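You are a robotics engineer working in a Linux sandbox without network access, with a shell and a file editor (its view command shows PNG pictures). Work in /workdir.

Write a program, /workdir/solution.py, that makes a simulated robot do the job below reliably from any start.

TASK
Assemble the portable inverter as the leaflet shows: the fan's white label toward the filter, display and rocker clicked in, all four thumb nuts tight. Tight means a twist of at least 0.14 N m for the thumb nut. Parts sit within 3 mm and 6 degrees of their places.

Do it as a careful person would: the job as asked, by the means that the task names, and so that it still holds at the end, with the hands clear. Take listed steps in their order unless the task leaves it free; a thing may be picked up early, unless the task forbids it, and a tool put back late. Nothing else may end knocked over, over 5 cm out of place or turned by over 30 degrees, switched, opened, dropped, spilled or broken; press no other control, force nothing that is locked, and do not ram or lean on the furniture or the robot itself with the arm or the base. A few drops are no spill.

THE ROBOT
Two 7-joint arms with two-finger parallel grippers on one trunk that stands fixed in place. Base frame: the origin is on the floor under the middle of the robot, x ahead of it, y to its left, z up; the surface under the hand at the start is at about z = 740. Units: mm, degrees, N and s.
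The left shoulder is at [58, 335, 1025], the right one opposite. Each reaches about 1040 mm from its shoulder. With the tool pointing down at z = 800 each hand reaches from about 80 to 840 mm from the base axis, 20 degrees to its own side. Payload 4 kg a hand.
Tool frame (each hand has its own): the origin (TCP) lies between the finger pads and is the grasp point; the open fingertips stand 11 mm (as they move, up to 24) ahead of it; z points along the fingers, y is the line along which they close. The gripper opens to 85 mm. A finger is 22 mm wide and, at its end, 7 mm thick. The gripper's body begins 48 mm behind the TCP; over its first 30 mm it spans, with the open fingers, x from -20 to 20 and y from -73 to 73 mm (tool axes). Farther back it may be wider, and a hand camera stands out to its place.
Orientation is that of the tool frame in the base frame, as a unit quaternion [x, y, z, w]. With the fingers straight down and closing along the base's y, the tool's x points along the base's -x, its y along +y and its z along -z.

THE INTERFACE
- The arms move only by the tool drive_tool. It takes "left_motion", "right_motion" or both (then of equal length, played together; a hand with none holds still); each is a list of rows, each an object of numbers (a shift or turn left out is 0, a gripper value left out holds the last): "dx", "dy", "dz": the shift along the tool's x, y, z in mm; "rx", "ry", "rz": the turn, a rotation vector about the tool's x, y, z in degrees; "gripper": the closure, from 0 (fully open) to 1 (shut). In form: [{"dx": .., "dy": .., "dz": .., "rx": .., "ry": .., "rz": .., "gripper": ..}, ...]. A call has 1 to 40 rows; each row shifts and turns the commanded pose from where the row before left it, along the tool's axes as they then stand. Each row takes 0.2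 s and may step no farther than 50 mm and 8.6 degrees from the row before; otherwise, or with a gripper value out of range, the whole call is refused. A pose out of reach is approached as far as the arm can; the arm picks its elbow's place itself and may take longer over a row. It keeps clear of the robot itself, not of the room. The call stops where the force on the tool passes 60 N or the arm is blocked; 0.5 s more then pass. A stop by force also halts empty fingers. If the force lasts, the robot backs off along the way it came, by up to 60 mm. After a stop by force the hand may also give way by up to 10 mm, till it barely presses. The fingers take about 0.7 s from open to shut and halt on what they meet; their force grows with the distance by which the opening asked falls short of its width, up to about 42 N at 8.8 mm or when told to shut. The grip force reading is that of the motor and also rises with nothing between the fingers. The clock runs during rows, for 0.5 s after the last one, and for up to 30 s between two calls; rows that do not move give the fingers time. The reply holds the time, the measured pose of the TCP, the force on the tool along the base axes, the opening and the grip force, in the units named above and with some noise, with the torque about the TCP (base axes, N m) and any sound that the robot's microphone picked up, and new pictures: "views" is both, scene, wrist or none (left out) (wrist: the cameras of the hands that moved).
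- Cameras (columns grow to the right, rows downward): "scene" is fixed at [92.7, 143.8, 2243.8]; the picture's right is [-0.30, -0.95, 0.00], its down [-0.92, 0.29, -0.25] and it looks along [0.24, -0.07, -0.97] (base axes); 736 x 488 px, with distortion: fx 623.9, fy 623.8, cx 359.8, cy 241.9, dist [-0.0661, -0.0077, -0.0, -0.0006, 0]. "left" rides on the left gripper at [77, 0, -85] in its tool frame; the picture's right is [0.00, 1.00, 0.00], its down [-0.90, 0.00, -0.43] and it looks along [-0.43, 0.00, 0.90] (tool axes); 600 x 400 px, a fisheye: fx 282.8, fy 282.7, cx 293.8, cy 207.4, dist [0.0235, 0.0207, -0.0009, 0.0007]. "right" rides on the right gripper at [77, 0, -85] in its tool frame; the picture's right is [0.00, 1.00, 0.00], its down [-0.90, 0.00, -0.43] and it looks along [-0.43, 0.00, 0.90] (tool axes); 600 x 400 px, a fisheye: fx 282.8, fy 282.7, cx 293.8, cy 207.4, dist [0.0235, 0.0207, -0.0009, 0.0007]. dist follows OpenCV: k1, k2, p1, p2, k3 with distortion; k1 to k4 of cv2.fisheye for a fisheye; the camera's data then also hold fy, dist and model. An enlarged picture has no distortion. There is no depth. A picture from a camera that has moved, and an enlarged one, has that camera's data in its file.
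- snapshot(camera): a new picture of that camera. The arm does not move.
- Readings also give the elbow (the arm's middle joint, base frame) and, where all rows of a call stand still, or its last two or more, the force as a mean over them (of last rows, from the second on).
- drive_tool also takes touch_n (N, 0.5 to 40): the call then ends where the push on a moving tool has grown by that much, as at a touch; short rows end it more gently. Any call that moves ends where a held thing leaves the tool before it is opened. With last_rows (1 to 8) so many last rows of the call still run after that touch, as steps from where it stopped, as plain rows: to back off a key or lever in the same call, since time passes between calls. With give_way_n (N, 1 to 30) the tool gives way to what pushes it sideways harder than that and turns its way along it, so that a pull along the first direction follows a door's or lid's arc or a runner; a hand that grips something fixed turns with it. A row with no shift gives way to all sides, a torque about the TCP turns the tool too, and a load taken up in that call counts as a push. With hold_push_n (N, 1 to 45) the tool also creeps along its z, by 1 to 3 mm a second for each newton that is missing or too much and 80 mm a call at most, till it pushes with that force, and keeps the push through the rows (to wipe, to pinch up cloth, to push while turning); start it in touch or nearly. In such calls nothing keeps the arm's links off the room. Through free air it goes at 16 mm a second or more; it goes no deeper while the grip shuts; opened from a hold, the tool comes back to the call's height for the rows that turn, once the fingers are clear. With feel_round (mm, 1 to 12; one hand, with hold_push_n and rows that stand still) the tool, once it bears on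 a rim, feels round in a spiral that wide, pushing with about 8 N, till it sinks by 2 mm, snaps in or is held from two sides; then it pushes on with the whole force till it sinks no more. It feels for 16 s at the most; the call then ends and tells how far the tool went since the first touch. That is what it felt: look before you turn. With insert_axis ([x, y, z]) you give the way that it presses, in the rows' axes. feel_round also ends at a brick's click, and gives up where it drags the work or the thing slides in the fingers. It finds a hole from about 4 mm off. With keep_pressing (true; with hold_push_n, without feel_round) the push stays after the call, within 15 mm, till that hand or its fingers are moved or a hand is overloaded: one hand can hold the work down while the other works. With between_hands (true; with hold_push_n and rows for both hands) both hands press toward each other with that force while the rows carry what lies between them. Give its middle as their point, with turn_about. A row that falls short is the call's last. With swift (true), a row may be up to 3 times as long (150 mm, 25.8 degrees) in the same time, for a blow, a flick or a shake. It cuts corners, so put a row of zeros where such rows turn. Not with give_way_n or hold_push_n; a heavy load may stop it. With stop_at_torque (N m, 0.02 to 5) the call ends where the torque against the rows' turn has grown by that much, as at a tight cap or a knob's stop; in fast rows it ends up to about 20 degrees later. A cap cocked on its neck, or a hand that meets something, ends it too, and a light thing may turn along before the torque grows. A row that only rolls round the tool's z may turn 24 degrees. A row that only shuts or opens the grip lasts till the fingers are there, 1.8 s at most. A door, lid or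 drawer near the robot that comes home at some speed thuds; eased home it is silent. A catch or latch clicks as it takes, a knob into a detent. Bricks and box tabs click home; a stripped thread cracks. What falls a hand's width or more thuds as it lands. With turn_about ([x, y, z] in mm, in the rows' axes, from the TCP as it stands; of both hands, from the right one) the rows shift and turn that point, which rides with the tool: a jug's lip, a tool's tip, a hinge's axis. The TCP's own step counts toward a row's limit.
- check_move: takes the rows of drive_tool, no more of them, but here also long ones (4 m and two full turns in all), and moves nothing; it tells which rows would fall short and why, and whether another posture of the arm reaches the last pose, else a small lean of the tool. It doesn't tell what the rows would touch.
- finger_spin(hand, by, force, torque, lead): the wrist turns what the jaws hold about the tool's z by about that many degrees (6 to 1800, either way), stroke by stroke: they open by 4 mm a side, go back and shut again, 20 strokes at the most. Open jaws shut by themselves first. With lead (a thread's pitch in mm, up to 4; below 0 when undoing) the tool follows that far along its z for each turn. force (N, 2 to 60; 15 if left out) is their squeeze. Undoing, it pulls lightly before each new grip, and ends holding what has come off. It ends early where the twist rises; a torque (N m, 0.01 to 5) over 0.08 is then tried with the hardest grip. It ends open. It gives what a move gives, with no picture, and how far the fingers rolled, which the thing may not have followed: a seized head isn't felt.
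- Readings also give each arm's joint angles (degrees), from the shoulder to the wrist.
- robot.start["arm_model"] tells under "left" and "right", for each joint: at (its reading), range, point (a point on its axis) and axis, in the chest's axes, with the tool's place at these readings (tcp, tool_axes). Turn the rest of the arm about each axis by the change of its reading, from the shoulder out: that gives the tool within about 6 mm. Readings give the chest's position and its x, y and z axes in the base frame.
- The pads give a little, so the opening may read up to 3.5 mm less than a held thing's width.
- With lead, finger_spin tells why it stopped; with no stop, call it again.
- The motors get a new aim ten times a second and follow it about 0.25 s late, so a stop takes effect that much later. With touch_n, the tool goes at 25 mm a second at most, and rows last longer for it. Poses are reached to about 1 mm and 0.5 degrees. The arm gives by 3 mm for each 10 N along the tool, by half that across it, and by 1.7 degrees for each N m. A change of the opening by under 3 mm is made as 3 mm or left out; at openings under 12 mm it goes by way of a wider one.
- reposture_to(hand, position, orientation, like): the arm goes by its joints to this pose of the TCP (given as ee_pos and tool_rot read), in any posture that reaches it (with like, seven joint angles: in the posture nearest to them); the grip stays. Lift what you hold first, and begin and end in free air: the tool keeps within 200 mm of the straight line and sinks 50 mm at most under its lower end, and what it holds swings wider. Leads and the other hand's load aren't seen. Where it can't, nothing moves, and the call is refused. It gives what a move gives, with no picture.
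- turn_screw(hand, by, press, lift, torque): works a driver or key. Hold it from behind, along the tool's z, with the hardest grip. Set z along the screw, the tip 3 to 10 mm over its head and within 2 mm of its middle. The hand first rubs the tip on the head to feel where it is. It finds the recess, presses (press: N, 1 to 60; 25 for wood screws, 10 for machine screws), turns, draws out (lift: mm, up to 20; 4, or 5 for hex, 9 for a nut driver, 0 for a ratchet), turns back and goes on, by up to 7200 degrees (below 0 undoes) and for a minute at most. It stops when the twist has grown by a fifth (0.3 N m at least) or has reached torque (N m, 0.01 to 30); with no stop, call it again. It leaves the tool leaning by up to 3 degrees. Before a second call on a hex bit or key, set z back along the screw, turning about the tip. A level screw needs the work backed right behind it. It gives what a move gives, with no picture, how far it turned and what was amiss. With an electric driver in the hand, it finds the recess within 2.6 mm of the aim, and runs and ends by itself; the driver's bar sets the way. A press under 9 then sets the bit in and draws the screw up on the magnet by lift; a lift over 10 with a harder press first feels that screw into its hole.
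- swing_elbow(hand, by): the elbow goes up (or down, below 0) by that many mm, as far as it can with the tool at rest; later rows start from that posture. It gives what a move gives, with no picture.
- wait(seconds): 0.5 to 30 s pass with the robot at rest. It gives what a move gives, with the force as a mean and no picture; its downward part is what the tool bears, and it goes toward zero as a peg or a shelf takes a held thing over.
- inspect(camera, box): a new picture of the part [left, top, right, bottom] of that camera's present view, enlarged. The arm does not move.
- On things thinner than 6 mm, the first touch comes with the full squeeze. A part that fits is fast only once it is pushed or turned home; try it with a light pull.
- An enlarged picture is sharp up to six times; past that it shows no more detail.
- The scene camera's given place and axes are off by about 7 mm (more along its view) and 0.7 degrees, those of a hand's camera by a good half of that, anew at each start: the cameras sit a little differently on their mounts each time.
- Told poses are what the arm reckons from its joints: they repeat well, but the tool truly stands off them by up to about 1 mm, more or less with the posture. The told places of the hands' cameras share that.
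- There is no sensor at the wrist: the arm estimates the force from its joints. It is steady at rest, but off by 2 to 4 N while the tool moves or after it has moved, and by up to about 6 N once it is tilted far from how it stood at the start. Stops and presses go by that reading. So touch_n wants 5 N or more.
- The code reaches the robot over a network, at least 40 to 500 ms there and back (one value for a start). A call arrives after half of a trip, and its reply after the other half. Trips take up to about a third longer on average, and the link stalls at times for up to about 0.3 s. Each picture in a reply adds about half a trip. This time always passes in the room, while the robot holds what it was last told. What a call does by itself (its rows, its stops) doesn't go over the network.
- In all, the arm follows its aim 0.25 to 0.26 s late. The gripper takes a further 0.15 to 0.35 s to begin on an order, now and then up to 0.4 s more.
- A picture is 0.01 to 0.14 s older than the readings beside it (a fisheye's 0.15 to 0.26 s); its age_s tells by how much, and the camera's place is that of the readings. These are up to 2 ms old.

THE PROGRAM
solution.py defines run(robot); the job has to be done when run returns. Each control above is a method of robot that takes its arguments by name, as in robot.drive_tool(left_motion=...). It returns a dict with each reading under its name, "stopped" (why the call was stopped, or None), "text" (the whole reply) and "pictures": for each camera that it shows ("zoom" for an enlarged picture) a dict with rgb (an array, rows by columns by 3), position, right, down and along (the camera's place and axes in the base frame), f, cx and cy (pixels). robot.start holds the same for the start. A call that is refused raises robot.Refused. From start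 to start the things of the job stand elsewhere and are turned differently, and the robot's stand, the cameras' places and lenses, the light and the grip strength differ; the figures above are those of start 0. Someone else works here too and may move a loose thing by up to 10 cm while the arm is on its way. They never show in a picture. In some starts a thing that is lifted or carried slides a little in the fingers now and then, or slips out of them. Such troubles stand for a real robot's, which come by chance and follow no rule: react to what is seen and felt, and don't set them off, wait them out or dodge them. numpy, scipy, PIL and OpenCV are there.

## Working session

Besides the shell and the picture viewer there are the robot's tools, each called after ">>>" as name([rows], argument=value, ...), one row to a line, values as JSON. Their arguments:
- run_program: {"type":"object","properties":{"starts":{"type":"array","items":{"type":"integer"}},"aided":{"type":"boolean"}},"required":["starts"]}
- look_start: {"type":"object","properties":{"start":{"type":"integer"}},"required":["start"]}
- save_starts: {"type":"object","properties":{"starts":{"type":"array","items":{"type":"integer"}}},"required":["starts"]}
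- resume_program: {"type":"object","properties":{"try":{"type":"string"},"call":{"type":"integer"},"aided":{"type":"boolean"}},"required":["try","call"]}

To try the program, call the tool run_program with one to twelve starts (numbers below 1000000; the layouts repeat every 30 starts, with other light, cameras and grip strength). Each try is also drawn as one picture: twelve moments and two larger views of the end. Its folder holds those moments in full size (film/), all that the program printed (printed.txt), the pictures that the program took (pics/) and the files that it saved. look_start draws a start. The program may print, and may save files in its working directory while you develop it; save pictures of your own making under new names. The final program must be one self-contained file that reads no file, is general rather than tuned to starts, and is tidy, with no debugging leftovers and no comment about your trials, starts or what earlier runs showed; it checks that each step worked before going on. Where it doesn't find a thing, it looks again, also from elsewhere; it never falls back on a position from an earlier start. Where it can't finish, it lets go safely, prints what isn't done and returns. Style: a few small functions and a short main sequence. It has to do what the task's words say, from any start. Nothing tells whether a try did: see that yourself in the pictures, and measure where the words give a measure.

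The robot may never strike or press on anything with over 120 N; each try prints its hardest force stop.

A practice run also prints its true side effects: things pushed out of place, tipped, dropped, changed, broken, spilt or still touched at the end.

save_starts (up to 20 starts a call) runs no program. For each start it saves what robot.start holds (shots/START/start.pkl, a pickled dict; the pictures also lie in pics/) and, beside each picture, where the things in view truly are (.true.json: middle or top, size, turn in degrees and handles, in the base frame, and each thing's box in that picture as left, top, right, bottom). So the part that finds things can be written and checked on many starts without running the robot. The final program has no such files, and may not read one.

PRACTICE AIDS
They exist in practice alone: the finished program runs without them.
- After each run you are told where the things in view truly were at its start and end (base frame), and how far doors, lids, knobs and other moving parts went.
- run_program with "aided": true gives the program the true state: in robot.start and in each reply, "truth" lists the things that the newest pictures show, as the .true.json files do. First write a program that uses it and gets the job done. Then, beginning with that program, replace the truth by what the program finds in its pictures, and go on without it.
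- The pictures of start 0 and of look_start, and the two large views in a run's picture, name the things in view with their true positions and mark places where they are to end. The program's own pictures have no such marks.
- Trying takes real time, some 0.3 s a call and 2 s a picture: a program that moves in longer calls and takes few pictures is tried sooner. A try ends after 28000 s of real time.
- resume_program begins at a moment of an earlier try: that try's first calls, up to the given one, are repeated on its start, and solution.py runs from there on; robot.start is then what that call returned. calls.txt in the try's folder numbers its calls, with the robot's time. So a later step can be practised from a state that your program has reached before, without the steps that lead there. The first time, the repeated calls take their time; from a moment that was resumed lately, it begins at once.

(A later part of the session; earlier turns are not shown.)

```bash
cd /workdir && cat src/e_arm.py src/f_bench.py
```

```text
# ---------------------------------------------------------------- the arms

UPPER_ARM, FOREARM, WRIST_TO_TCP = 421.0, 314.5, 309.5
DOWN = turn(y=180)
GIVE = 0.3  # mm that an arm yields for each newton
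LOST = "left the tool"
WIDE_BOX = [124, 0, 464, 340]
PAD_BOXES = [[115, 225, 255, 365], [335, 225, 475, 365]]


def rows_between(start, end, step):
    distance, angle = apart(start, end)
    count = max(1, math.ceil(distance / step), math.ceil(angle / min(6, step)))
    spin = rotation_of(inverse(start) @ end) / count
    shifts = [(end - start)[:3, 3] @ (start @ turn(*spin * i))[:3, :3] / count for i in range(count)]
    return [dict(zip(("dx", "dy", "dz", "rx", "ry", "rz"), map(float, (*part, *spin)))) for part in shifts]


class Arm:
    def __init__(self, robot, side, sign, clicks):
        self.robot, self.side, self.clicks = robot, side, clicks
        self.sign, self.signs = sign, np.array([-sign, 1, sign, 1, sign, 1, sign])
        self.shoulder = np.array([60.0, 330 * sign, 1025])
        self.load = self.grip = self.hold = None  # the thing in the hand, and its pose there
        self.read(robot.start)
        self.aim = self.parking = self.pose
        self.lens = robot.start["pictures"][side]
        self.mount = inverse(self.pose) @ camera_pose(self.lens)
        self.mount_error, self.table_tint = np.eye(4), None

    def read(self, reply):
        self.pose = shift(*reply[f"{self.side}_ee_pos"])
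        self.pose[:3, :3] = Rotation.from_quat(reply[f"{self.side}_tool_rot"]).as_matrix()
        self.opening = min(85.0, max(0.0, reply[f"{self.side}_opening"]))
        self.joints = np.array(reply[f"{self.side}_joint angles"])
        if self.load:
            self.load.pose = self.pose @ self.hold

    def call(self, control, **arguments):
        reply = getattr(self.robot, control)(**arguments)
        self.read(reply)
        self.clicks += [sound for sound in ("snap", "click") if sound in str(reply.get("heard"))]
        if reply["stopped"] or control in ("reposture_to", "finger_spin"):
            self.aim = self.pose
        if self.load and (LOST in (reply["stopped"] or "") or self.opening < 0.5):
            thing, self.load = self.load, None
            thing.lose()
            raise Trouble(f"the {thing.name} slipped from the fingers")
        return reply

    def posture(self, pose):
        """Joint angles for a pose with the elbow straight over the arm's line, or None."""
        reach = apply(pose, (0, 0, -WRIST_TO_TCP)) - self.shoulder
        length = math.hypot(*reach)
        if not 300 < length < 729 or reach[0] < 130:
            return None
        swing = heading(reach)
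        lift = arccos(reach[2] / length) - arccos((UPPER_ARM ** 2 + length ** 2 - FOREARM ** 2) / (2 * UPPER_ARM * length))
        elbow = arccos((length ** 2 - UPPER_ARM ** 2 - FOREARM ** 2) / (2 * UPPER_ARM * FOREARM))
        hand = turn(y=-lift - elbow) @ turn(z=-swing) @ pose
        for way in SIDES:
            twist, bend = heading(way * hand[:, 2]), way * arccos(hand[2, 2])
            roll = -heading(way * hand[2])
            if abs(twist) < 135 and abs(bend) < 112 and abs(roll) < 168:
                return self.signs * (swing, lift, 0, elbow, twist, bend, roll)
        return None

    def pose_at(self, joints):
        pose = shift(*self.shoulder)
        lengths = 0, 0, UPPER_ARM, FOREARM, 0, 0, WRIST_TO_TCP
        for axis, angle, length in zip("zyzyzyz", self.signs * joints, lengths):
            pose = pose @ turn(**{axis: angle}) @ shift(z=length)
        return pose @ turn(z=180)

    def strain(self, *poses):
        """A cost that grows near the joints' limits; inf if the wrist would have to flip between the poses."""
        postures = [self.posture(pose) for pose in poses]
        if any(joints is None for joints in postures) or np.ptp(postures, 0).max() > 70:
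            return math.inf
        _, _, _, elbow, twist, bend, roll = np.abs(postures).T
        excesses = [35 - elbow, elbow - 115, (twist - 70) / 3, 25 - bend, bend - 100, (roll - 140) / 2]
        return np.maximum(0, excesses).sum(0).max() / 6

    def bodies(self, pose=None):
        """The hand and its load as (pose, shape) pairs."""
        pose = self.pose if pose is None else pose
        return [(pose, hand_shape(round(self.opening)))] + ([(pose @ self.hold, self.load.shape)] if self.load else [])

    def drive(self, rows, **options):
        return self.call("drive_tool", **{f"{self.side}_motion": rows}, **options)

    def feel_to(self, pose, step=3.0, touch=8.0):
        """Goes straight to a pose; tells why it stopped short, if it did."""
        rows = rows_between(self.aim, pose, step)
        for first in range(0, len(rows), 40):
            stopped = self.drive(rows[first:first + 40], **({"touch_n": touch} if touch else {}))["stopped"]
            if stopped:
                return stopped
        self.aim = pose
        return None

    def move_to(self, pose, step=25.0):
        """Goes straight to a pose in free air, making up for what a push before took from the way."""
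        for _ in range(3):
            stopped = self.feel_to(pose, step, touch=None)
            if stopped and LOST not in stopped:
                raise Trouble(f"the {self.side} arm was {stopped}")
            if apart(self.pose, pose)[0] < 3:
                return
            self.aim = self.pose
        raise Trouble(f"the {self.side} arm falls short")

    def push_down(self, force, **options):
        reply = self.drive([{}] * 8, hold_push_n=force, insert_axis=(-self.aim[2, :3]).tolist(), **options)
        self.aim = self.pose if reply["stopped"] else shift(z=-GIVE * force) @ self.pose

    def swing_to(self, pose, halvings=2):
        """Goes to a pose by the joints, in two halves where the robot finds no way."""
        joints, orientation = self.posture(pose), Rotation.from_matrix(pose[:3, :3]).as_quat()
        if joints is None:
            raise Trouble(f"the {self.side} arm falls short")
        try:
            stopped = self.call("reposture_to", hand=self.side, position=pose[:3, 3].tolist(),
                                orientation=orientation.tolist(), like=joints.tolist())["stopped"]
        except self.robot.Refused:
            if not halvings:
                raise
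            self.swing_to(self.pose_at((self.joints + joints) / 2 * (1, 1, 0, 1, 1, 1, 1)), halvings - 1)
            self.swing_to(pose, halvings - 1)
            return
        if stopped:
            raise Trouble(f"the {self.side} arm was stopped: {stopped}")
        self.aim = pose

    def open_to(self, opening):
        if abs(min(opening, 85) - self.opening) > 1.5:
            self.drive([{"gripper": float(np.clip(1 - opening / 85, 0, 1))}])

    def inspect(self, box, with_fingers=False):
        self.call("wait", seconds=0.5)
        picture = self.robot.inspect(camera=self.side, box=box)["pictures"]["zoom"]
        view = View(picture, camera_pose(picture) @ self.mount_error, self.table_tint)
        if not with_fingers:
            view.block(self.pose, finger_shape(round(self.opening)))
        return view

    def view(self, point, radius):
        """An enlarged picture of what lies round a point."""
        local = apply(inverse(self.pose @ self.mount @ self.mount_error), point)
        angle = math.atan2(math.hypot(*local[:2]), local[2])
        centre = (self.lens["cx"], self.lens["cy"]) + self.lens["f"] * angle * unit(local[:2])
        half = int(np.clip(self.lens["f"] * math.atan(radius / math.hypot(*local)), 45, 170))
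        column, row = np.clip(centre, half, np.subtract((600, 400), half)).astype(int).tolist()
        view = self.inspect([column - half, row - half, column + half, row + half])
        view.shade = 0.5 * (math.hypot(*local) < 200)
        return view

    def camera_at(self, place, yaw, slant):
        """The pose that puts the camera at a place, looking that far off straight down."""
        pitch = arccos(self.mount[2, 2]) - slant
        return shift(*place) @ turn(z=yaw) @ DOWN @ turn(y=pitch) @ shift(*-self.mount[:3, 3])


# ---------------------------------------------------------------- the bench

CRUISE_Z = TABLE_Z + 140  # hands and loads travel above this
SEEN, LIKELY, SURE, PLAIN = 0.3, 0.42, 0.5, 0.6  # levels of support
SURVEY_OFFSETS = (0, 0), (30, -40), (-50, -25)
SURVEY_PLACES = {"right": [(400, -330), (520, -240), (400, -60)], "left": [(400, 430), (520, 260), (400, 110)]}
PLATE_SLOTS = [shift(55.1 * a, 0, 7) @ way for a in SIDES for way in HALF_TURN]
STAND_SLOTS = {"filter": [shift(z=7)], "outlet": PLATE_SLOTS, "louvre": PLATE_SLOTS}


@dataclass(eq=False)
class Thing:
    name: str
    shape: Shape
    pose: np.ndarray = None
    last: np.ndarray = None  # its pose before it was lost
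    doubted: bool = False

    @property
    def centre(self):
        return apply(self.pose, self.shape.middle)

    def lose(self):
        self.pose, self.last, self.doubted = None, self.pose, False


class Bench:
    """The arms, and what is known of the things on the table and of the room round it."""

    def __init__(self, robot):
        self.clicks = []  # heard lately
        self.arms = [Arm(robot, "right", -1, self.clicks), Arm(robot, "left", 1, self.clicks)]
        shapes = [("chassis", chassis_shape()), ("cover", cover_shape()), ("board", board_shape()),
                  ("stand", stand_shape()), ("filter", filter_shape()), ("outlet", outlet_shape()),
                  ("louvre", louvre_shape()), *[("rail", rail_shape())] * 2, ("fan", fan_shape()),
                  ("display", module_shape(22.85, 20, (18.07, 11.06), 19.2, "dull", "mint")),
                  ("rocker", module_shape(12.25, 9.3, (7.6, 11.95), 21.7, "shade", "red")),
                  *[("nut", nut_shape())] * 4]
        self.things = [Thing(name, shape) for name, shape in shapes]
        self.chassis, self.first_place = self.things[0], None
        self.table, self.room = Shape(), []
        self.table.solid((0, 1300), span(900), (0, TABLE_Z))
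        self.open_table, self.wall_y = np.zeros(GRID.shape[:2], bool), None
        self.missed = []  # poses of the tool at which a grip failed
        self.offsets = itertools.cycle(SURVEY_OFFSETS)

    def named(self, name):
        return [thing for thing in self.things if thing.name == name]

    def missing(self):
        return [thing for thing in self.things if thing.pose is None]

    def other(self, arm):
        return self.arms[arm is self.arms[0]]

    def holder(self, thing):
        return next((arm for arm in self.arms if arm.load is thing), None)

    def pairs(self, *without):
        return [(thing.pose, thing.shape) for thing in self.things if thing.pose is not None and thing not in without]

    def build_in(self, thing, place):
        """Makes a part one with the chassis; the cover's lines and handle take over from what it hides."""
        self.things.remove(thing)
        self.chassis.shape = self.chassis.shape.joined(thing.shape, place)
        if thing.name == "cover":
            self.chassis.shape.marks = thing.shape.marks + np.pad(place[:3, 3], (0, 7))
            self.chassis.shape.pinches = [replace(pinch, point=apply(place, pinch.point)) for pinch in thing.shape.pinches]

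    # ---- moving about

    def drawn_in(self, arm, pose, inward=0.0):
        """The pose drawn toward the arm's home, as far as asked or needed to reach it."""
        homeward = np.subtract((430, 230 * arm.sign), pose[:2, 3])
        poses = (shift(*homeward * share) @ pose for share in np.arange(inward, 1.01, 0.03))
        return next((drawn for drawn in poses if arm.posture(drawn) is not None), pose)

    def raised(self, arm, pose, inward=0.0):
        """The pose lifted to cruising height."""
        lowest = min(apply(body, shape.corners)[:, 2].min() for body, shape in arm.bodies(pose))
        return self.drawn_in(arm, shift(z=max(0.0, CRUISE_Z - lowest)) @ pose, inward)

    def rise(self, arm, inward=0.0):
        pose = self.raised(arm, arm.aim, inward)
        if apart(pose, arm.aim)[0] > 3:
            arm.move_to(pose)

    def swing_gap(self, arm, start, end):
        """The least clearance on the way between two poses."""
        first, last = arm.posture(start), arm.posture(end)
        if last is None:
            return -math.inf
        obstacles = self.pairs(arm.load) + self.room + self.other(arm).bodies()
        return min(gap(*body, obstacles, 20) for joints in np.linspace(arm.joints if first is None else first, last, 16)
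                   for body in arm.bodies(arm.pose_at(joints)))

    def travel(self, arm, pose):
        """Takes the hand to cruising height over a pose, by the most direct way that is clear."""
        ways = []
        for inwards in sorted(itertools.product((0, 0.25, 0.6, 1), repeat=2), key=sum):
            start, end = self.raised(arm, arm.aim, inwards[0]), self.raised(arm, pose, inwards[1])
            ways.append((self.swing_gap(arm, start, end), inwards[0], end))
            if ways[-1][0] > 15:
                break
        clearance, inward, end = max(ways, key=lambda way: way[0])
        if clearance < 0:
            raise Trouble(f"the {arm.side} arm has no clear way")
        self.rise(arm)
        self.rise(arm, inward)
        if max(apart(end, arm.aim)) > 1:
            arm.swing_to(end)
        if apart(end, self.raised(arm, pose))[0] > 3:
            arm.move_to(self.raised(arm, pose))

    def park(self, arm):
        if apart(arm.aim, arm.parking)[0] > 3:
            self.travel(arm, arm.parking)
        if not arm.load:
            arm.open_to(85)

    def choose_parking(self, arm):
        """A place at the arm's own side, from where its camera watches the chassis."""
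        x, y, z = self.chassis.centre
        place = max(x - 230, 330), max(y + 390 * arm.sign, self.wall_y + 140), z + 330
        sight = self.chassis.centre - place
        arm.parking = arm.camera_at(place, heading(sight), arccos(-unit(sight)[2]))

    def overlook(self, arm, point, yaws=range(0, 360, 20)):
        """Takes the hand to where its camera looks down on a point."""
        def effort(pose):
            joints = arm.posture(pose)
            if joints is None or gap(pose, hand_shape(85), self.room) < 10:
                return math.inf
            blocked = any(hidden(point[None], (pose @ arm.mount)[:3, 3], *pair, 12)[0] for pair in self.pairs())
            return np.abs(joints - arm.joints).max() + 2 * arccos(-pose[2, 2]) + 100 * blocked

        poses = [arm.camera_at(point + (turn(z=yaw) @ turn(y=-slant))[:3, 2] * 300, yaw, slant)
                 for yaw in yaws for slant in (25, 40)]
        self.travel(arm, min(poses, key=effort))

    # ---- looking

    def sweep_poses(self, arm, offset):
        askew = math.copysign(26, arm.joints[6] * arm.sign)  # the wrist can't point the camera at the shoulder
        ahead = 0 if self.chassis.pose is None else np.clip(self.chassis.centre[0] - 570, 0, 90)
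        places = np.add(SURVEY_PLACES[arm.side], (offset[0] + ahead, offset[1] * arm.sign))
        return [arm.camera_at((*place, 1190), heading(place - arm.shoulder[:2]) + askew, 20) for place in places]

    def sweep(self, arm, offset):
        """Wide views of the arm's half of the table."""
        views = []
        for pose in self.sweep_poses(arm, offset):
            self.travel(arm, pose)
            views.append(arm.inspect(WIDE_BOX))
            if arm.load:
                views[-1].block(*arm.bodies()[1])
        if arm.table_tint is None:
            arm.table_tint = table_tint(views)
        for view in views:
            view.table_tint = arm.table_tint
        return views

    def close_views(self, arm, point):
        """Two views of a point from different sides."""
        views = []
        for turned in (0, 70):
            yaw = heading(-arm.pose[:, 0])
            self.overlook(arm, point, [yaw + a * (turned + more) for a in SIDES for more in (0, 20, 40, 60)])
            views.append(arm.view(point, 160))
        return views

    def calibrate(self, arm, views):
        """Finds the camera's true place on the hand, and corrects the views for it."""
        chassis = self.chassis
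        guess = self.search(chassis, Survey(views), LIKELY).pose if chassis.pose is None else chassis.pose
        if guess is None:
            raise Trouble("the chassis is not in sight")
        close, chassis.pose = self.close_views(arm, apply(guess, chassis.shape.middle)), None
        pads = [arm.inspect(box, with_fingers=True) for box in PAD_BOXES]
        arm.mount_error, chassis.pose = mount_error(pads, arm.pose, close, chassis.shape, guess), guess
        for view in views:
            view.pose = view.pose @ arm.mount_error

    def spans(self, thing, pose, mm):
        """How far to look for a thing; one that stands or lies square stays so."""
        degrees = min(15, 40 * mm / thing.shape.radius)
        square = pose[2, 2] if thing.shape.rocks else np.abs(pose[2, :3]).max()
        return flat(mm, degrees) if square > 1 - 1e-9 else free(mm, 2 * degrees)

    def check(self, thing, views, pose, mm):
        if thing.shape.round and self.chassis.pose is not None:  # so that some grips lie level, and along the chassis
            level = self.chassis.pose[:3, 0] if abs(pose[2, 2]) > 0.9 else np.cross(pose[:3, 2], (0, 0, 1))
            pose = pose @ turn(z=heading(level @ pose[:3, :3]))
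        return recognise(views, thing.shape, pose, self.spans(thing, pose, mm), self.pairs(thing))

    def search(self, thing, survey, least, ways=None):
        """Looks for a thing in the stand, then lying on the table in so many of its ways."""
        taken, shape = footprint(self.pairs(thing)), thing.shape
        barred = ~ndimage.grey_closing(np.pad(self.map_table(survey), 30), 51)[30:-30, 30:-30] & (shape.radius < 90)
        stand, best = self.named("stand")[0], Fit(None, least)
        slots = [stand.pose @ slot for slot in STAND_SLOTS.get(thing.name, []) if stand.pose is not None]
        for guesses in [slots, *(survey.guesses(shape, rest, taken, barred) for rest in shape.rests[:ways])]:
            for guess in guesses:
                found = self.check(thing, survey.views, guess, 2 if guesses is slots else max(8, shape.radius / 5))
                if guesses is slots or gap(found.pose, shape, self.pairs(thing)) > -4:
                    best = max(best, found)
                if best.support > PLAIN:
                    break
            if best.support > SURE:
                break
        return best

    def map_table(self, survey):
        """Adds to the cells known as table those seen bare and those under things."""
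        lying = self.pairs(*(arm.load for arm in self.arms))
        self.open_table |= ndimage.binary_opening(survey.bare > 0.5, iterations=3) | footprint(lying, 12)
        return self.open_table

    def map_room(self, survey):
        """Takes all beyond the open table for the leaning leaflet, and its right edge for a wall."""
        table, ys, wall, beyond = self.map_table(survey), GRID[0, :, 1], Shape(), Shape()
        edge = np.where(table, GRID[..., 0], 0).max(0) * (table.sum(0) > 30)
        self.wall_y, leaning = ys[np.flatnonzero(edge)[0]], shift(z=TABLE_Z) @ turn(y=28)
        wall.solid((0, 1300), (-900, self.wall_y + 5), (0, 2000))
        for i in range(0, len(ys), 10):
            x, y, z = apply(inverse(leaning), (edge[i:i + 10].min() - 3, ys[i], TABLE_Z))
            beyond.solid((x, x + 1300), (y, y + 10 * CELL), (z, z + 310))
        self.room = [(np.eye(4), wall), (leaning, beyond)]

    def supports(self, pose, shape):
        """Whether a shape at this pose would rest on the table or on other things."""
        over_table, over_things = gap(pose, shape, [(np.eye(4), self.table)]), gap(pose, shape, self.pairs())
        return over_table > -1.5 - shape.radius / 25 and over_things > -8 and min(over_table, over_things) < 4

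    def search_fallen(self, thing, views, guesses):
        """Looks in close views for a thing that lies anyhow, also on others."""
        shape, others = thing.shape, self.pairs()
        fits = [self.check(thing, views, guess, 12) for guess in guesses]
        oddities = Oddities(views, shape, others, self.open_table)
        for spot in oddities.spots(1):
            fits.append(self.check(thing, views, shape.lying(shape.rests[0], *spot[:2]), 6))
            askew = [self.check(thing, views, guess, 6) for guess in oddities.poses(spot)]
            for mm, count in ((14, 4), (8, 2)):
                askew += [self.check(thing, views, found.pose, mm) for found in sorted(askew)[-count:]]
            fits += [Fit(found.pose, found.support - 0.08) for found in askew]
        return max((found for found in fits if self.supports(found.pose, shape)), default=Fit(None, 0.0))

    def hunt(self, thing, views):
        """Takes a closer look wherever the views hint at a missing thing, and where it was; returns its pose or None."""
        guesses = [pose for pose in (self.search(thing, Survey(views), SEEN).pose, thing.last) if pose is not None]
        spots, best = [apply(guess, thing.shape.middle) for guess in guesses], Fit(None, LIKELY)
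        spots[1:1] = Oddities(views, thing.shape, self.pairs(), self.open_table).spots(2)
        for i, spot in enumerate(spots):
            if best.support > SURE or any(math.dist(spot[:2], earlier[:2]) < 50 for earlier in spots[:i]):
                continue
            arm = self.arms[int(spot[1] > 0)]
            with contextlib.suppress(Trouble):
                close = self.close_views(arm, np.minimum(spot, (np.inf, np.inf, TABLE_Z + 60)))
                views += close
                best = max(best, self.search(thing, Survey(close), LIKELY))
                if best.support < PLAIN:
                    best = max(best, self.search_fallen(thing, close, guesses))
            self.park(arm)
        return best.pose

    def identify(self, views):
        """Finds the plain cases first, then the rest with a closer look."""
        survey = Survey(views)
        for thing in self.things:
            if thing.pose is None and thing.last is None:
                thing.pose = self.search(thing, survey, SURE, ways=1).pose
            elif thing.pose is not None and not self.holder(thing):
                found = self.check(thing, views, thing.pose, 12)
                if found.support > SURE and not thing.doubted:
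                    thing.pose = found.pose
                else:
                    thing.lose()
        self.map_room(survey)
        for thing in self.missing():
            thing.pose = self.hunt(thing, views)
        self.map_room(survey)

    def survey(self):
        """Finds all things anew; for those that are missing it looks again from elsewhere."""
        views = []
        for arm in self.arms:
            arm.parking = self.sweep_poses(arm, (0, 0))[0]
            self.park(arm)
        for offset in itertools.islice(self.offsets, 2):
            for arm in reversed(self.arms):
                swept = self.sweep(arm, offset)
                if not arm.mount_error[:3, 3].any():
                    self.calibrate(arm, swept)
                self.park(arm)
                views += swept
            self.identify(views)
            if not self.missing():
                break
        if self.chassis.pose is None:
            raise Trouble("the chassis is not in sight")
        if self.first_place is None:
            self.first_place = self.chassis.pose
        for arm in self.arms:
            self.choose_parking(arm)

    def refit(self, thing, views, *spans, pivot=None):
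        """Measures a thing that should be about where it was, within the first spans that do."""
        shape, others, best = thing.shape, self.pairs(thing), Fit(None, LIKELY)
        twins = shape.twins if abs(thing.pose[2, 0]) < 0.7 else []  # a face that looks up may gleam like a label
        for some in spans:
            for guess in (thing.pose, *(thing.pose @ twin for twin in twins)):
                found = fit(views, shape, guess, some, others, pivot)
                support = found.support * likeness(views, shape, found.pose, others) ** 0.5
                best = max(best, Fit(found.pose, support - 0.1 * (guess is not thing.pose)))
            if best.support > PLAIN:
                break
        if best.pose is None:
            raise Trouble(f"the {thing.name} is not where it should be")
        thing.pose = best.pose
```

```bash
cd /workdir && cat src/g_plan.py src/h_steps.py
```

```text
# ---------------------------------------------------------------- choosing grips

PLAY = 9  # the fingers come and go this much wider than the thing
THIN = 6  # rims under this can be pinched at a slant
SMALL = 35  # things under this radius may be taken off the pads' middle
APPROACH, LIFT = 28, 35
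MOST_TILT = 62
MIDDLE = (430, 0)  # where both arms reach well


@dataclass(eq=False)
class Grip:
    pose: np.ndarray  # of the tool, in the thing's frame
    width: float
    cost: float


@dataclass
class Hold:
    """A grip by an arm on a thing at a pose; where the hand leans, the thing swings into line as it is lifted."""
    arm: Arm
    grip: Grip
    pose: np.ndarray
    lean: float
    cost: float = math.inf

    def tool(self):
        """The tool's pose in the thing's frame."""
        rising_tip = shift(0, -np.sign(self.lean) * self.grip.width / 2, 18)
        return self.grip.pose @ moved(np.eye(4), rising_tip, (0, 0, 0, self.lean, 0, 0))

    @property
    def width(self):
        return self.grip.width + 12 * math.tan(math.radians(abs(self.lean))) * (self.grip.width < THIN)


@functools.cache
def grips_of(shape):
    """All grips on the shape's pinches, from every side where the hand clears the shape."""
    grips, small = {}, shape.radius < SMALL
    for pinch, quarter, side in itertools.product(shape.pinches, range(0, 360, 90), SIDES):
        closing, axes = side * np.eye(3)[pinch.axis], shift(*pinch.point)
        along = turn(*closing * quarter)[:3, (pinch.axis + 1) % 3]
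        axes[:3, :3] = np.stack([np.cross(closing, along), closing, along], 1)
        for slant, aside in itertools.product(range(-45, 46, 15), (0, 7, -7) if small else (0,)):
            cos, _, sin, _ = turn(y=slant)[0]
            depth = (pinch.depth + aside * sin - 11 * abs(sin)) / cos
            pose = axes @ turn(y=slant) @ shift(aside, 0, depth - tip_z(pinch.width))
            cost = pinch.cost + abs(aside) + abs(slant) / 5 * (pinch.width < THIN)
            if (depth > -1 or not small) and not rubs(shape, pose, pinch.width):
                for same in (symmetry @ pose for symmetry in shape.symmetries):
                    grips[tuple(np.round(same + 1e-4, 2).flat)] = Grip(same, pinch.width, cost)
    return list(grips.values())


def grip_in(arm):
    """The grip that a hand now has on its load."""
    return Grip(inverse(arm.hold), arm.grip.width, arm.grip.cost)


def open_hand(width):
    return hand_shape(min(85, round(width + PLAY)))


def rubs(shape, tool, width):
    """Whether the open hand meets the very shape that it is to grip."""
    return gap(tool, open_hand(width), [(np.eye(4), shape)]) < 0.5


def crowding(bench, arm, tool, width, thing):
    """A cost for the neighbours of an open hand; inf where it doesn't fit or has no way there."""
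    hand, obstacles = open_hand(width), bench.pairs(thing) + bench.room
    if gap(tool, hand, [(np.eye(4), bench.table)]) < 0.3:
        return math.inf
    clearance, before = gap(tool, hand, obstacles, 8), tool @ shift(z=-APPROACH)
    if clearance < 0.3 or min(gap(shift(z=z) @ before, hand, obstacles, 1) for z in (0, 40)) < 0.3:
        return math.inf
    above, parked = [bench.drawn_in(arm, shift(z=z) @ before) for z in (110, 170)], (bench.other(arm).parking, hand_shape(85))
    if arm.strain(tool, before, above[0]) == math.inf or min(gap(pose, hand_shape(85), [parked, *bench.room]) for pose in above) < 10:
        return math.inf
    misses = sum(apart(missed, tool)[0] < 15 and abs(missed[:, 1] @ tool[:, 1]) > 0.9 for missed in bench.missed)
    across = max(0, -arm.sign * apply(tool, (0, 0, -WRIST_TO_TCP))[1] - 50)
    return (8 - clearance) / 2 + 8 * misses + across / 60


def holds_at(bench, thing, poses, among=None, headroom=50, most_tilt=MOST_TILT, most_cost=math.inf, leans=(0,)):
    """For each arm and grip, the cheapest hold on the thing at any of these poses."""
    holds = {}
    for arm, grip in itertools.product(bench.arms, grips_of(thing.shape)) if among is None else among:
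        options = [Hold(arm, grip, pose, lean) for pose in poses for lean in leans if (abs(lean) <= 8 or grip.width < THIN)
                   and arccos(-pose[2, :3] @ grip.pose[:3, :3] @ turn(x=lean)[:3, 2]) <= most_tilt and grip.cost <= most_cost]
        for hold in options:
            tool = hold.pose @ hold.tool
            strain = arm.strain(tool, shift(z=headroom) @ tool)
            hold.cost = grip.cost / 2 + strain + (arccos(-tool[2, 2]) / 15) ** 1.5 + abs(hold.lean)
        for hold in sorted((hold for hold in options if hold.cost < math.inf), key=lambda hold: hold.cost):
            hold.cost += crowding(bench, arm, hold.pose @ hold.tool, hold.width, thing)
            if hold.cost < math.inf and not (hold.lean and rubs(thing.shape, hold.tool, hold.width)):
                holds[arm, grip] = hold
                break
    return holds


def takes_of(bench, thing):
    """The holds on a thing where it lies; the hand may lean to get there, on a thin rim even far."""
    return holds_at(bench, thing, [thing.pose], headroom=LIFT, leans=(-4, 4, *range(-56, 57, 8)))


def best_carry(takes, gives):
    """The cheapest (cost, take, give) with one arm and grip, or None."""
    def carry(take, give):
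        first, last = (take.arm.posture(hold.pose @ hold.tool) for hold in (take, give))
        travel = np.abs(last - first).max() / 120 + np.abs(first - take.arm.joints).max() / 300
        return take.cost + give.cost + travel, take, give

    return min((carry(takes[key], gives[key]) for key in takes if key in gives), key=lambda way: way[0], default=None)


def cheapest(holds, count):
    """The best few holds of each arm."""
    ranked = sorted(holds, key=lambda key: holds[key].cost)
    return {key: holds[key] for side in ("right", "left") for key in [key for key in ranked if key[0].side == side][:count]}


def free_spots(bench, thing, rest):
    """Poses for the thing on the open table, the roomy ones between the arms first."""
    open_table = bench.open_table & ~footprint(bench.pairs(thing))
    room = ndimage.distance_transform_edt(open_table) * CELL
    merit = 4 * np.minimum(room, max(70, thing.shape.radius)) - np.linalg.norm(GRID - MIDDLE, axis=2)
    for _ in range(8):
        place = GRID[np.unravel_index(merit.argmax(), merit.shape)]
        merit[np.linalg.norm(GRID - place, axis=2) < 60] = -np.inf
        poses = [thing.shape.lying(rest, *place, yaw) for yaw in range(0, 360, 30)]
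        yield [pose for pose in poses if open_table[footprint([(pose, thing.shape)], 15)].all()]


def best_relay(bench, thing, takes, gives):
    """A carry to a spot on the table from where another carry reaches the goal, or None."""
    rest, gives = thing.shape.rests[0], cheapest(gives, 8)
    takes = cheapest({key: take for key, take in takes.items() if arccos(-rest[2] @ take.grip.pose[:, 2]) <= MOST_TILT}, 16)
    for poses in free_spots(bench, thing, rest):
        relays = []
        for pose in poses:
            second = best_carry(holds_at(bench, thing, [pose], gives), gives)
            first = second and best_carry(takes, holds_at(bench, thing, [pose], takes))
            if first:
                relays.append((first[0] + second[0], *first[1:]))
        if relays:
            return min(relays, key=lambda way: way[0])
    return None


def best_tipping(bench, thing, takes):
    """A carry that brings the thing to just over the table a quarter turn nearer to upright, or None."""
    for rest in (rest for rest in thing.shape.rests if rest[2, 2] > thing.pose[2, 2] + 0.5):
        for poses in free_spots(bench, thing, rest):
            facing_an_arm = [shift(z=9) @ pose for pose in poses if abs(pose[0, 2]) < 0.3]
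            if carry := best_carry(takes, holds_at(bench, thing, facing_an_arm, takes)):
                return carry
    return None


def best_drag(bench, thing):
    """The (arm, tool, way) to draw a thing toward the open table with the shut fingertips on its top."""
    def room(way):
        return gap(shift(*way) @ thing.pose, thing.shape, bench.pairs(thing) + bench.room, 60)

    ways = [way for way in (50 * turn(z=yaw)[:3, 0] for yaw in range(0, 360, 20))
            if min(room(way / 3), room(way)) > min(room(0 * way), 2) - 0.5
            and bench.open_table[footprint([(shift(*way) @ thing.pose, thing.shape)])].all()]
    tops = first_hits(thing.shape, thing.pose, thing.centre + (0, 0, 200), thing.centre[None])[1]
    for way, tilt in itertools.product(sorted(ways, key=lambda way: math.dist((thing.centre + way)[:2], MIDDLE) / 3 - room(way)), (0, 20, 40)):
        tools = [shift(*top) @ turn(z=yaw) @ turn(y=180 + slant) @ shift(11 * np.sign(slant), 0, -tip_z(0))
                 for top in tops for yaw in range(0, 360, 30) for slant in {tilt, -tilt}]
        costs = {(arm, i): sum(crowding(bench, arm, shift(*way * share) @ tool, -PLAY, thing) + arm.strain(tool, shift(*way) @ tool)
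                               for share in (0, 0.5, 1)) for arm in bench.arms for i, tool in enumerate(tools)}
        if min(costs.values(), default=math.inf) < math.inf:
            arm, i = min(costs, key=costs.get)
            return arm, tools[i], shift(*way)
    raise Trouble(f"no hand gets at the {thing.name}")


def meeting_pose(bench, thing, take, give):
    """The pose of the thing in the air at which both arms reach their grips best, or None."""
    def tools(pose):
        return [(hold.arm, pose @ hold.grip.pose) for hold in (take, give)]

    def cost(pose):
        if sum(arm.sign * apply(tool, (0, 0, -WRIST_TO_TCP))[1] for arm, tool in tools(pose)) < 260:
            return math.inf
        return sum(2 * arm.strain(tool, tool @ shift(z=-90)) + 3 * (1 + tool[2, 2]) ** 2 for arm, tool in tools(pose))

    turns = Rotation.random(500, 0).as_rotvec(degrees=True)
    poses = [shift(x, y, 1010) @ turn(*spin) @ shift(*-thing.shape.middle) for x, y in ((430, 0), (520, 0), (480, 70)) for spin in turns]
    for pose in itertools.takewhile(lambda pose: cost(pose) < 12, sorted(poses, key=cost)):
        waiting = [(arm, tool @ shift(z=-130)) for arm, tool in tools(pose)]
        if all(arm.posture(tool) is not None and gap(tool, hand_shape(85), bench.room) > 15 for arm, tool in waiting):
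            return pose
    return None


def passing_gap(take, give):
    """The least clearance between two hands on one thing, as either comes or goes."""
    return min(gap(one.grip.pose @ shift(z=-back), hand, [(other.grip.pose, hand_shape(other.grip.width))], 12)
               for one, other in ((take, give), (give, take))
               for back, hand in ((0, hand_shape(one.grip.width)), *((z, open_hand(one.grip.width)) for z in (0, 20, 50)),
                                  (90, hand_shape(85)), (130, hand_shape(85))))


def best_handover(bench, thing, takes, gives):
    """The cheapest (take, give, meeting pose) with two different arms, or None."""
    pairs = [(take, give) for take in takes.values() for give in cheapest(gives, 12).values() if take.arm is not give.arm]
    clear = (pair for pair in sorted(pairs, key=lambda pair: pair[0].cost + pair[1].cost) if passing_gap(*pair) > 4)
    ranked = sorted(itertools.islice(clear, 60), key=lambda pair: pair[0].cost + pair[1].cost - passing_gap(*pair) / 3)
    for take, give in ranked[:20]:
        pose = meeting_pose(bench, thing, take, give)
        if pose is not None:
            return take, give, pose
    return None


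# ---------------------------------------------------------------- handling things

PITCH = 0.8
TWIST = 0.25  # N m, well over the 0.14 that count as tight


def close_on(thing, hold):
    arm, grip = hold.arm, hold.grip
    arm.open_to(grip.width - 10)
    if not max(1, grip.width - 4) < arm.opening < hold.width + 2:
        raise Trouble(f"the fingers did not close on the {thing.name}")
    drawn_out = 11 * (1 - math.cos(math.radians(hold.lean)))  # as it swings into line
    arm.load, arm.grip, arm.hold = thing, grip, shift(z=drawn_out) @ inverse(grip.pose)


def let_go(arm):
    """Opens a little and backs off."""
    arm.load = None
    arm.open_to(arm.opening + PLAY)
    arm.move_to(arm.pose @ shift(z=-APPROACH), 10)


def look_at(bench, arm, thing, margin, spans):
    planned, view = thing.pose, arm.view(thing.centre, thing.shape.radius + margin)
    if visible_marks(view, thing.shape, planned, bench.pairs(thing)).sum() > 25:
        bench.refit(thing, [view], *spans)
    if apart(planned, thing.pose)[1] > 10:
        thing.doubted = False
        raise Misjudged(f"the {thing.name} lies another way than it seemed")


def reach_for(bench, thing, hold, spans):
    """Closes in on a thing that the hand is facing, looking at it on the way, and grips it."""
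    arm, tool = hold.arm, hold.tool
    look_at(bench, arm, thing, 25, spans(8))
    arm.open_to(hold.width + PLAY)
    arm.move_to(thing.pose @ tool @ shift(z=-APPROACH), 18)
    look_at(bench, arm, thing, 12, spans(3))
    arm.move_to(thing.pose @ tool @ shift(z=3 - APPROACH))
    arm.feel_to(thing.pose @ tool, 4)
    if apart(arm.pose, thing.pose @ tool)[0] > 1.5:
        raise Trouble(f"something is in the way of the {thing.name}")
    close_on(thing, hold)


def take_hold(bench, thing, take):
    tool = thing.pose @ take.tool
    bench.park(bench.other(take.arm))
    bench.missed.append(tool)
    bench.travel(take.arm, tool @ shift(z=-APPROACH))
    thing.doubted = True
    reach_for(bench, thing, take, lambda mm: [bench.spans(thing, thing.pose, mm)])
    thing.doubted = False
    bench.missed.pop()


def unscrew(arm):
    """Spins a nut off its stud, and ends holding it."""
    nut, arm.load = arm.load, None
    for _ in range(6):
        arm.call("finger_spin", hand=arm.side, by=-1800, lead=-PITCH, torque=2 * TWIST)
        if arm.opening < arm.grip.width + 2:
            arm.load, nut.pose = nut, arm.pose @ arm.hold
            return
    raise Trouble("the nut does not come off")


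def pick_up(bench, thing, take):
    take_hold(bench, thing, take)
    if thing.name == "nut" and gap(thing.pose, thing.shape, [(bench.chassis.pose, bench.chassis.shape)]) < -2.5:
        unscrew(take.arm)
    take.arm.move_to(shift(z=LIFT) @ take.arm.aim, 7)


def measure_load(bench, arm, views):
    """Finds how the thing sits in the fingers now; it slides and swings mostly along the pads."""
    pads, rock = arm.pose @ shift(z=tip_z(arm.opening) - 5), 2 * (arm.grip.width > THIN)
    bench.refit(arm.load, views, (8, 0.7, 8, rock, 14, rock), (20, 1, 20, 15, 40, 15), pivot=pads)
    arm.hold = inverse(arm.pose) @ arm.load.pose


def put_down(bench, arm, pose):
    """Lowers the load until it touches, and lets go."""
    thing = arm.load
    pose = shift(z=TABLE_Z - apply(pose, thing.shape.corners)[:, 2].min()) @ pose
    bench.travel(arm, pose @ inverse(arm.hold))
    view = arm.view(thing.centre, thing.shape.radius + 15)
    with contextlib.suppress(Trouble):
        measure_load(bench, arm, [view])
        pose = min((pose @ way for way in (np.eye(4), *thing.shape.twins)), key=lambda way: apart(way, thing.pose)[1])
        arm.move_to(shift(z=25) @ pose @ inverse(arm.hold), 15)
    arm.feel_to(shift(z=-0.5) @ pose @ inverse(arm.hold))
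    if not arm.load or thing.pose[2, 3] > pose[2, 3] + thing.shape.radius:
        raise Trouble(f"the {thing.name} did not get to the table")
    let_go(arm)
    thing.pose = pose


def relocate(bench, thing, take, give):
    pick_up(bench, thing, take)
    put_down(bench, give.arm, give.pose)


def hand_over(bench, thing, take, give, meeting):
    giver, taker = take.arm, give.arm
    pick_up(bench, thing, take)
    bench.travel(giver, meeting @ inverse(giver.hold))
    measure_load(bench, giver, [giver.view(thing.centre, thing.shape.radius + 15)])
    if gap(thing.pose @ give.grip.pose, open_hand(give.width), giver.bodies()[:1]) < 1 or apart(thing.pose, meeting)[1] > 30:
        set_aside(bench, giver)
        return
    bench.travel(taker, thing.pose @ give.grip.pose @ shift(z=-130))
    taker.move_to(thing.pose @ give.grip.pose @ shift(z=-90), 15)
    reach_for(bench, thing, give, lambda mm: [free(mm, 0), free(mm, 1.5 * mm)])
    let_go(giver)
    giver.move_to(giver.aim @ shift(z=-60))
    bench.park(giver)


def set_aside(bench, arm):
    """Puts the load on a free spot of the table, lying in any way that the hand allows."""
    thing, grip = arm.load, grip_in(arm)
    bench.park(bench.other(arm))
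    for rest in (*thing.shape.rests, turn(*rotation_of(thing.pose))):
        for poses in free_spots(bench, thing, rest):
            for hold in holds_at(bench, thing, [shift(z=4) @ pose for pose in poses], [(arm, grip)], most_tilt=80).values():
                put_down(bench, arm, hold.pose)
                return
    raise Trouble(f"there is no place to put the {thing.name} down")


def drag_out(bench, thing):
    """Draws a thing that no hand can grip out of its spot."""
    arm, tool, way = best_drag(bench, thing)
    bench.park(bench.other(arm))
    bench.travel(arm, tool @ shift(z=-APPROACH))
    thing.doubted = True
    look_at(bench, arm, thing, 25, [bench.spans(thing, thing.pose, 4)])
    arm.open_to(0)
    arm.move_to(tool @ shift(z=-APPROACH), 18)
    arm.feel_to(shift(z=-5) @ tool, 2, touch=6)
    arm.feel_to(way @ shift(z=-2) @ arm.pose, 3, touch=20)
    arm.move_to(arm.pose @ shift(z=-APPROACH), 10)
    thing.pose = way @ thing.pose
    raise Trouble(f"the {thing.name} had to be drawn out")


def next_move(bench, thing, takes, gives):
    """What brings the thing nearer to a hold that suits, by way of the table or from hand to hand; or None."""
    if carry := best_relay(bench, thing, takes, gives):
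        return lambda: relocate(bench, thing, *carry[1:])
    spots = (holds_at(bench, thing, poses) for poses in free_spots(bench, thing, thing.shape.rests[0]))
    for holds in itertools.chain([gives], itertools.islice(spots, 2)) if thing.shape.radius > SMALL else []:
        if handover := best_handover(bench, thing, takes, holds):
            return lambda: hand_over(bench, thing, *handover)
    if carry := best_tipping(bench, thing, takes):
        return lambda: relocate(bench, thing, *carry[1:])
    return None


def move_first(bench, thing, takes, gives):
    """What brings the thing, lying as it does, to a spot where there is a next move; or None."""
    lying = thing.pose
    for poses in itertools.islice(free_spots(bench, thing, turn(*rotation_of(lying))), 5):
        for pose in poses[:1] if thing.shape.round and abs(lying[2, 2]) > 0.9 else poses:
            thing.pose = pose
            carry = best_carry(takes, holds_at(bench, thing, [pose], takes))
            onward = carry and next_move(bench, thing, takes_of(bench, thing), gives)
            thing.pose = lying
            if onward:
                return lambda: relocate(bench, thing, *carry[1:])
    return None


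def fetch(bench, thing, goals, **limits):
    """Gets the thing into a hand that can bring it to one of the goals; returns that hold."""
    for _ in range(9):
        if arm := bench.holder(thing):
            for give in holds_at(bench, thing, goals, [(arm, grip_in(arm))], **limits).values():
                return give
            set_aside(bench, arm)
        if thing.pose is None:
            raise Trouble(f"the {thing.name} is not in sight")
        takes, gives = takes_of(bench, thing), holds_at(bench, thing, goals, **limits)
        if not gives:
            raise Trouble(f"no hand gets at the {thing.name}'s place")
        if not takes:
            drag_out(bench, thing)
        carry, easiest = best_carry(takes, gives), min(takes.values(), key=lambda take: take.cost)
        with contextlib.suppress(Misjudged):
            if carry and carry[1].cost < easiest.cost + 12:
                pick_up(bench, thing, carry[1])
                return carry[2]
            if move := next_move(bench, thing, takes, gives) or move_first(bench, thing, takes, gives):
                move()
            else:
                pick_up(bench, thing, easiest)
    raise Trouble(f"the {thing.name} can't be taken the right way round")
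```

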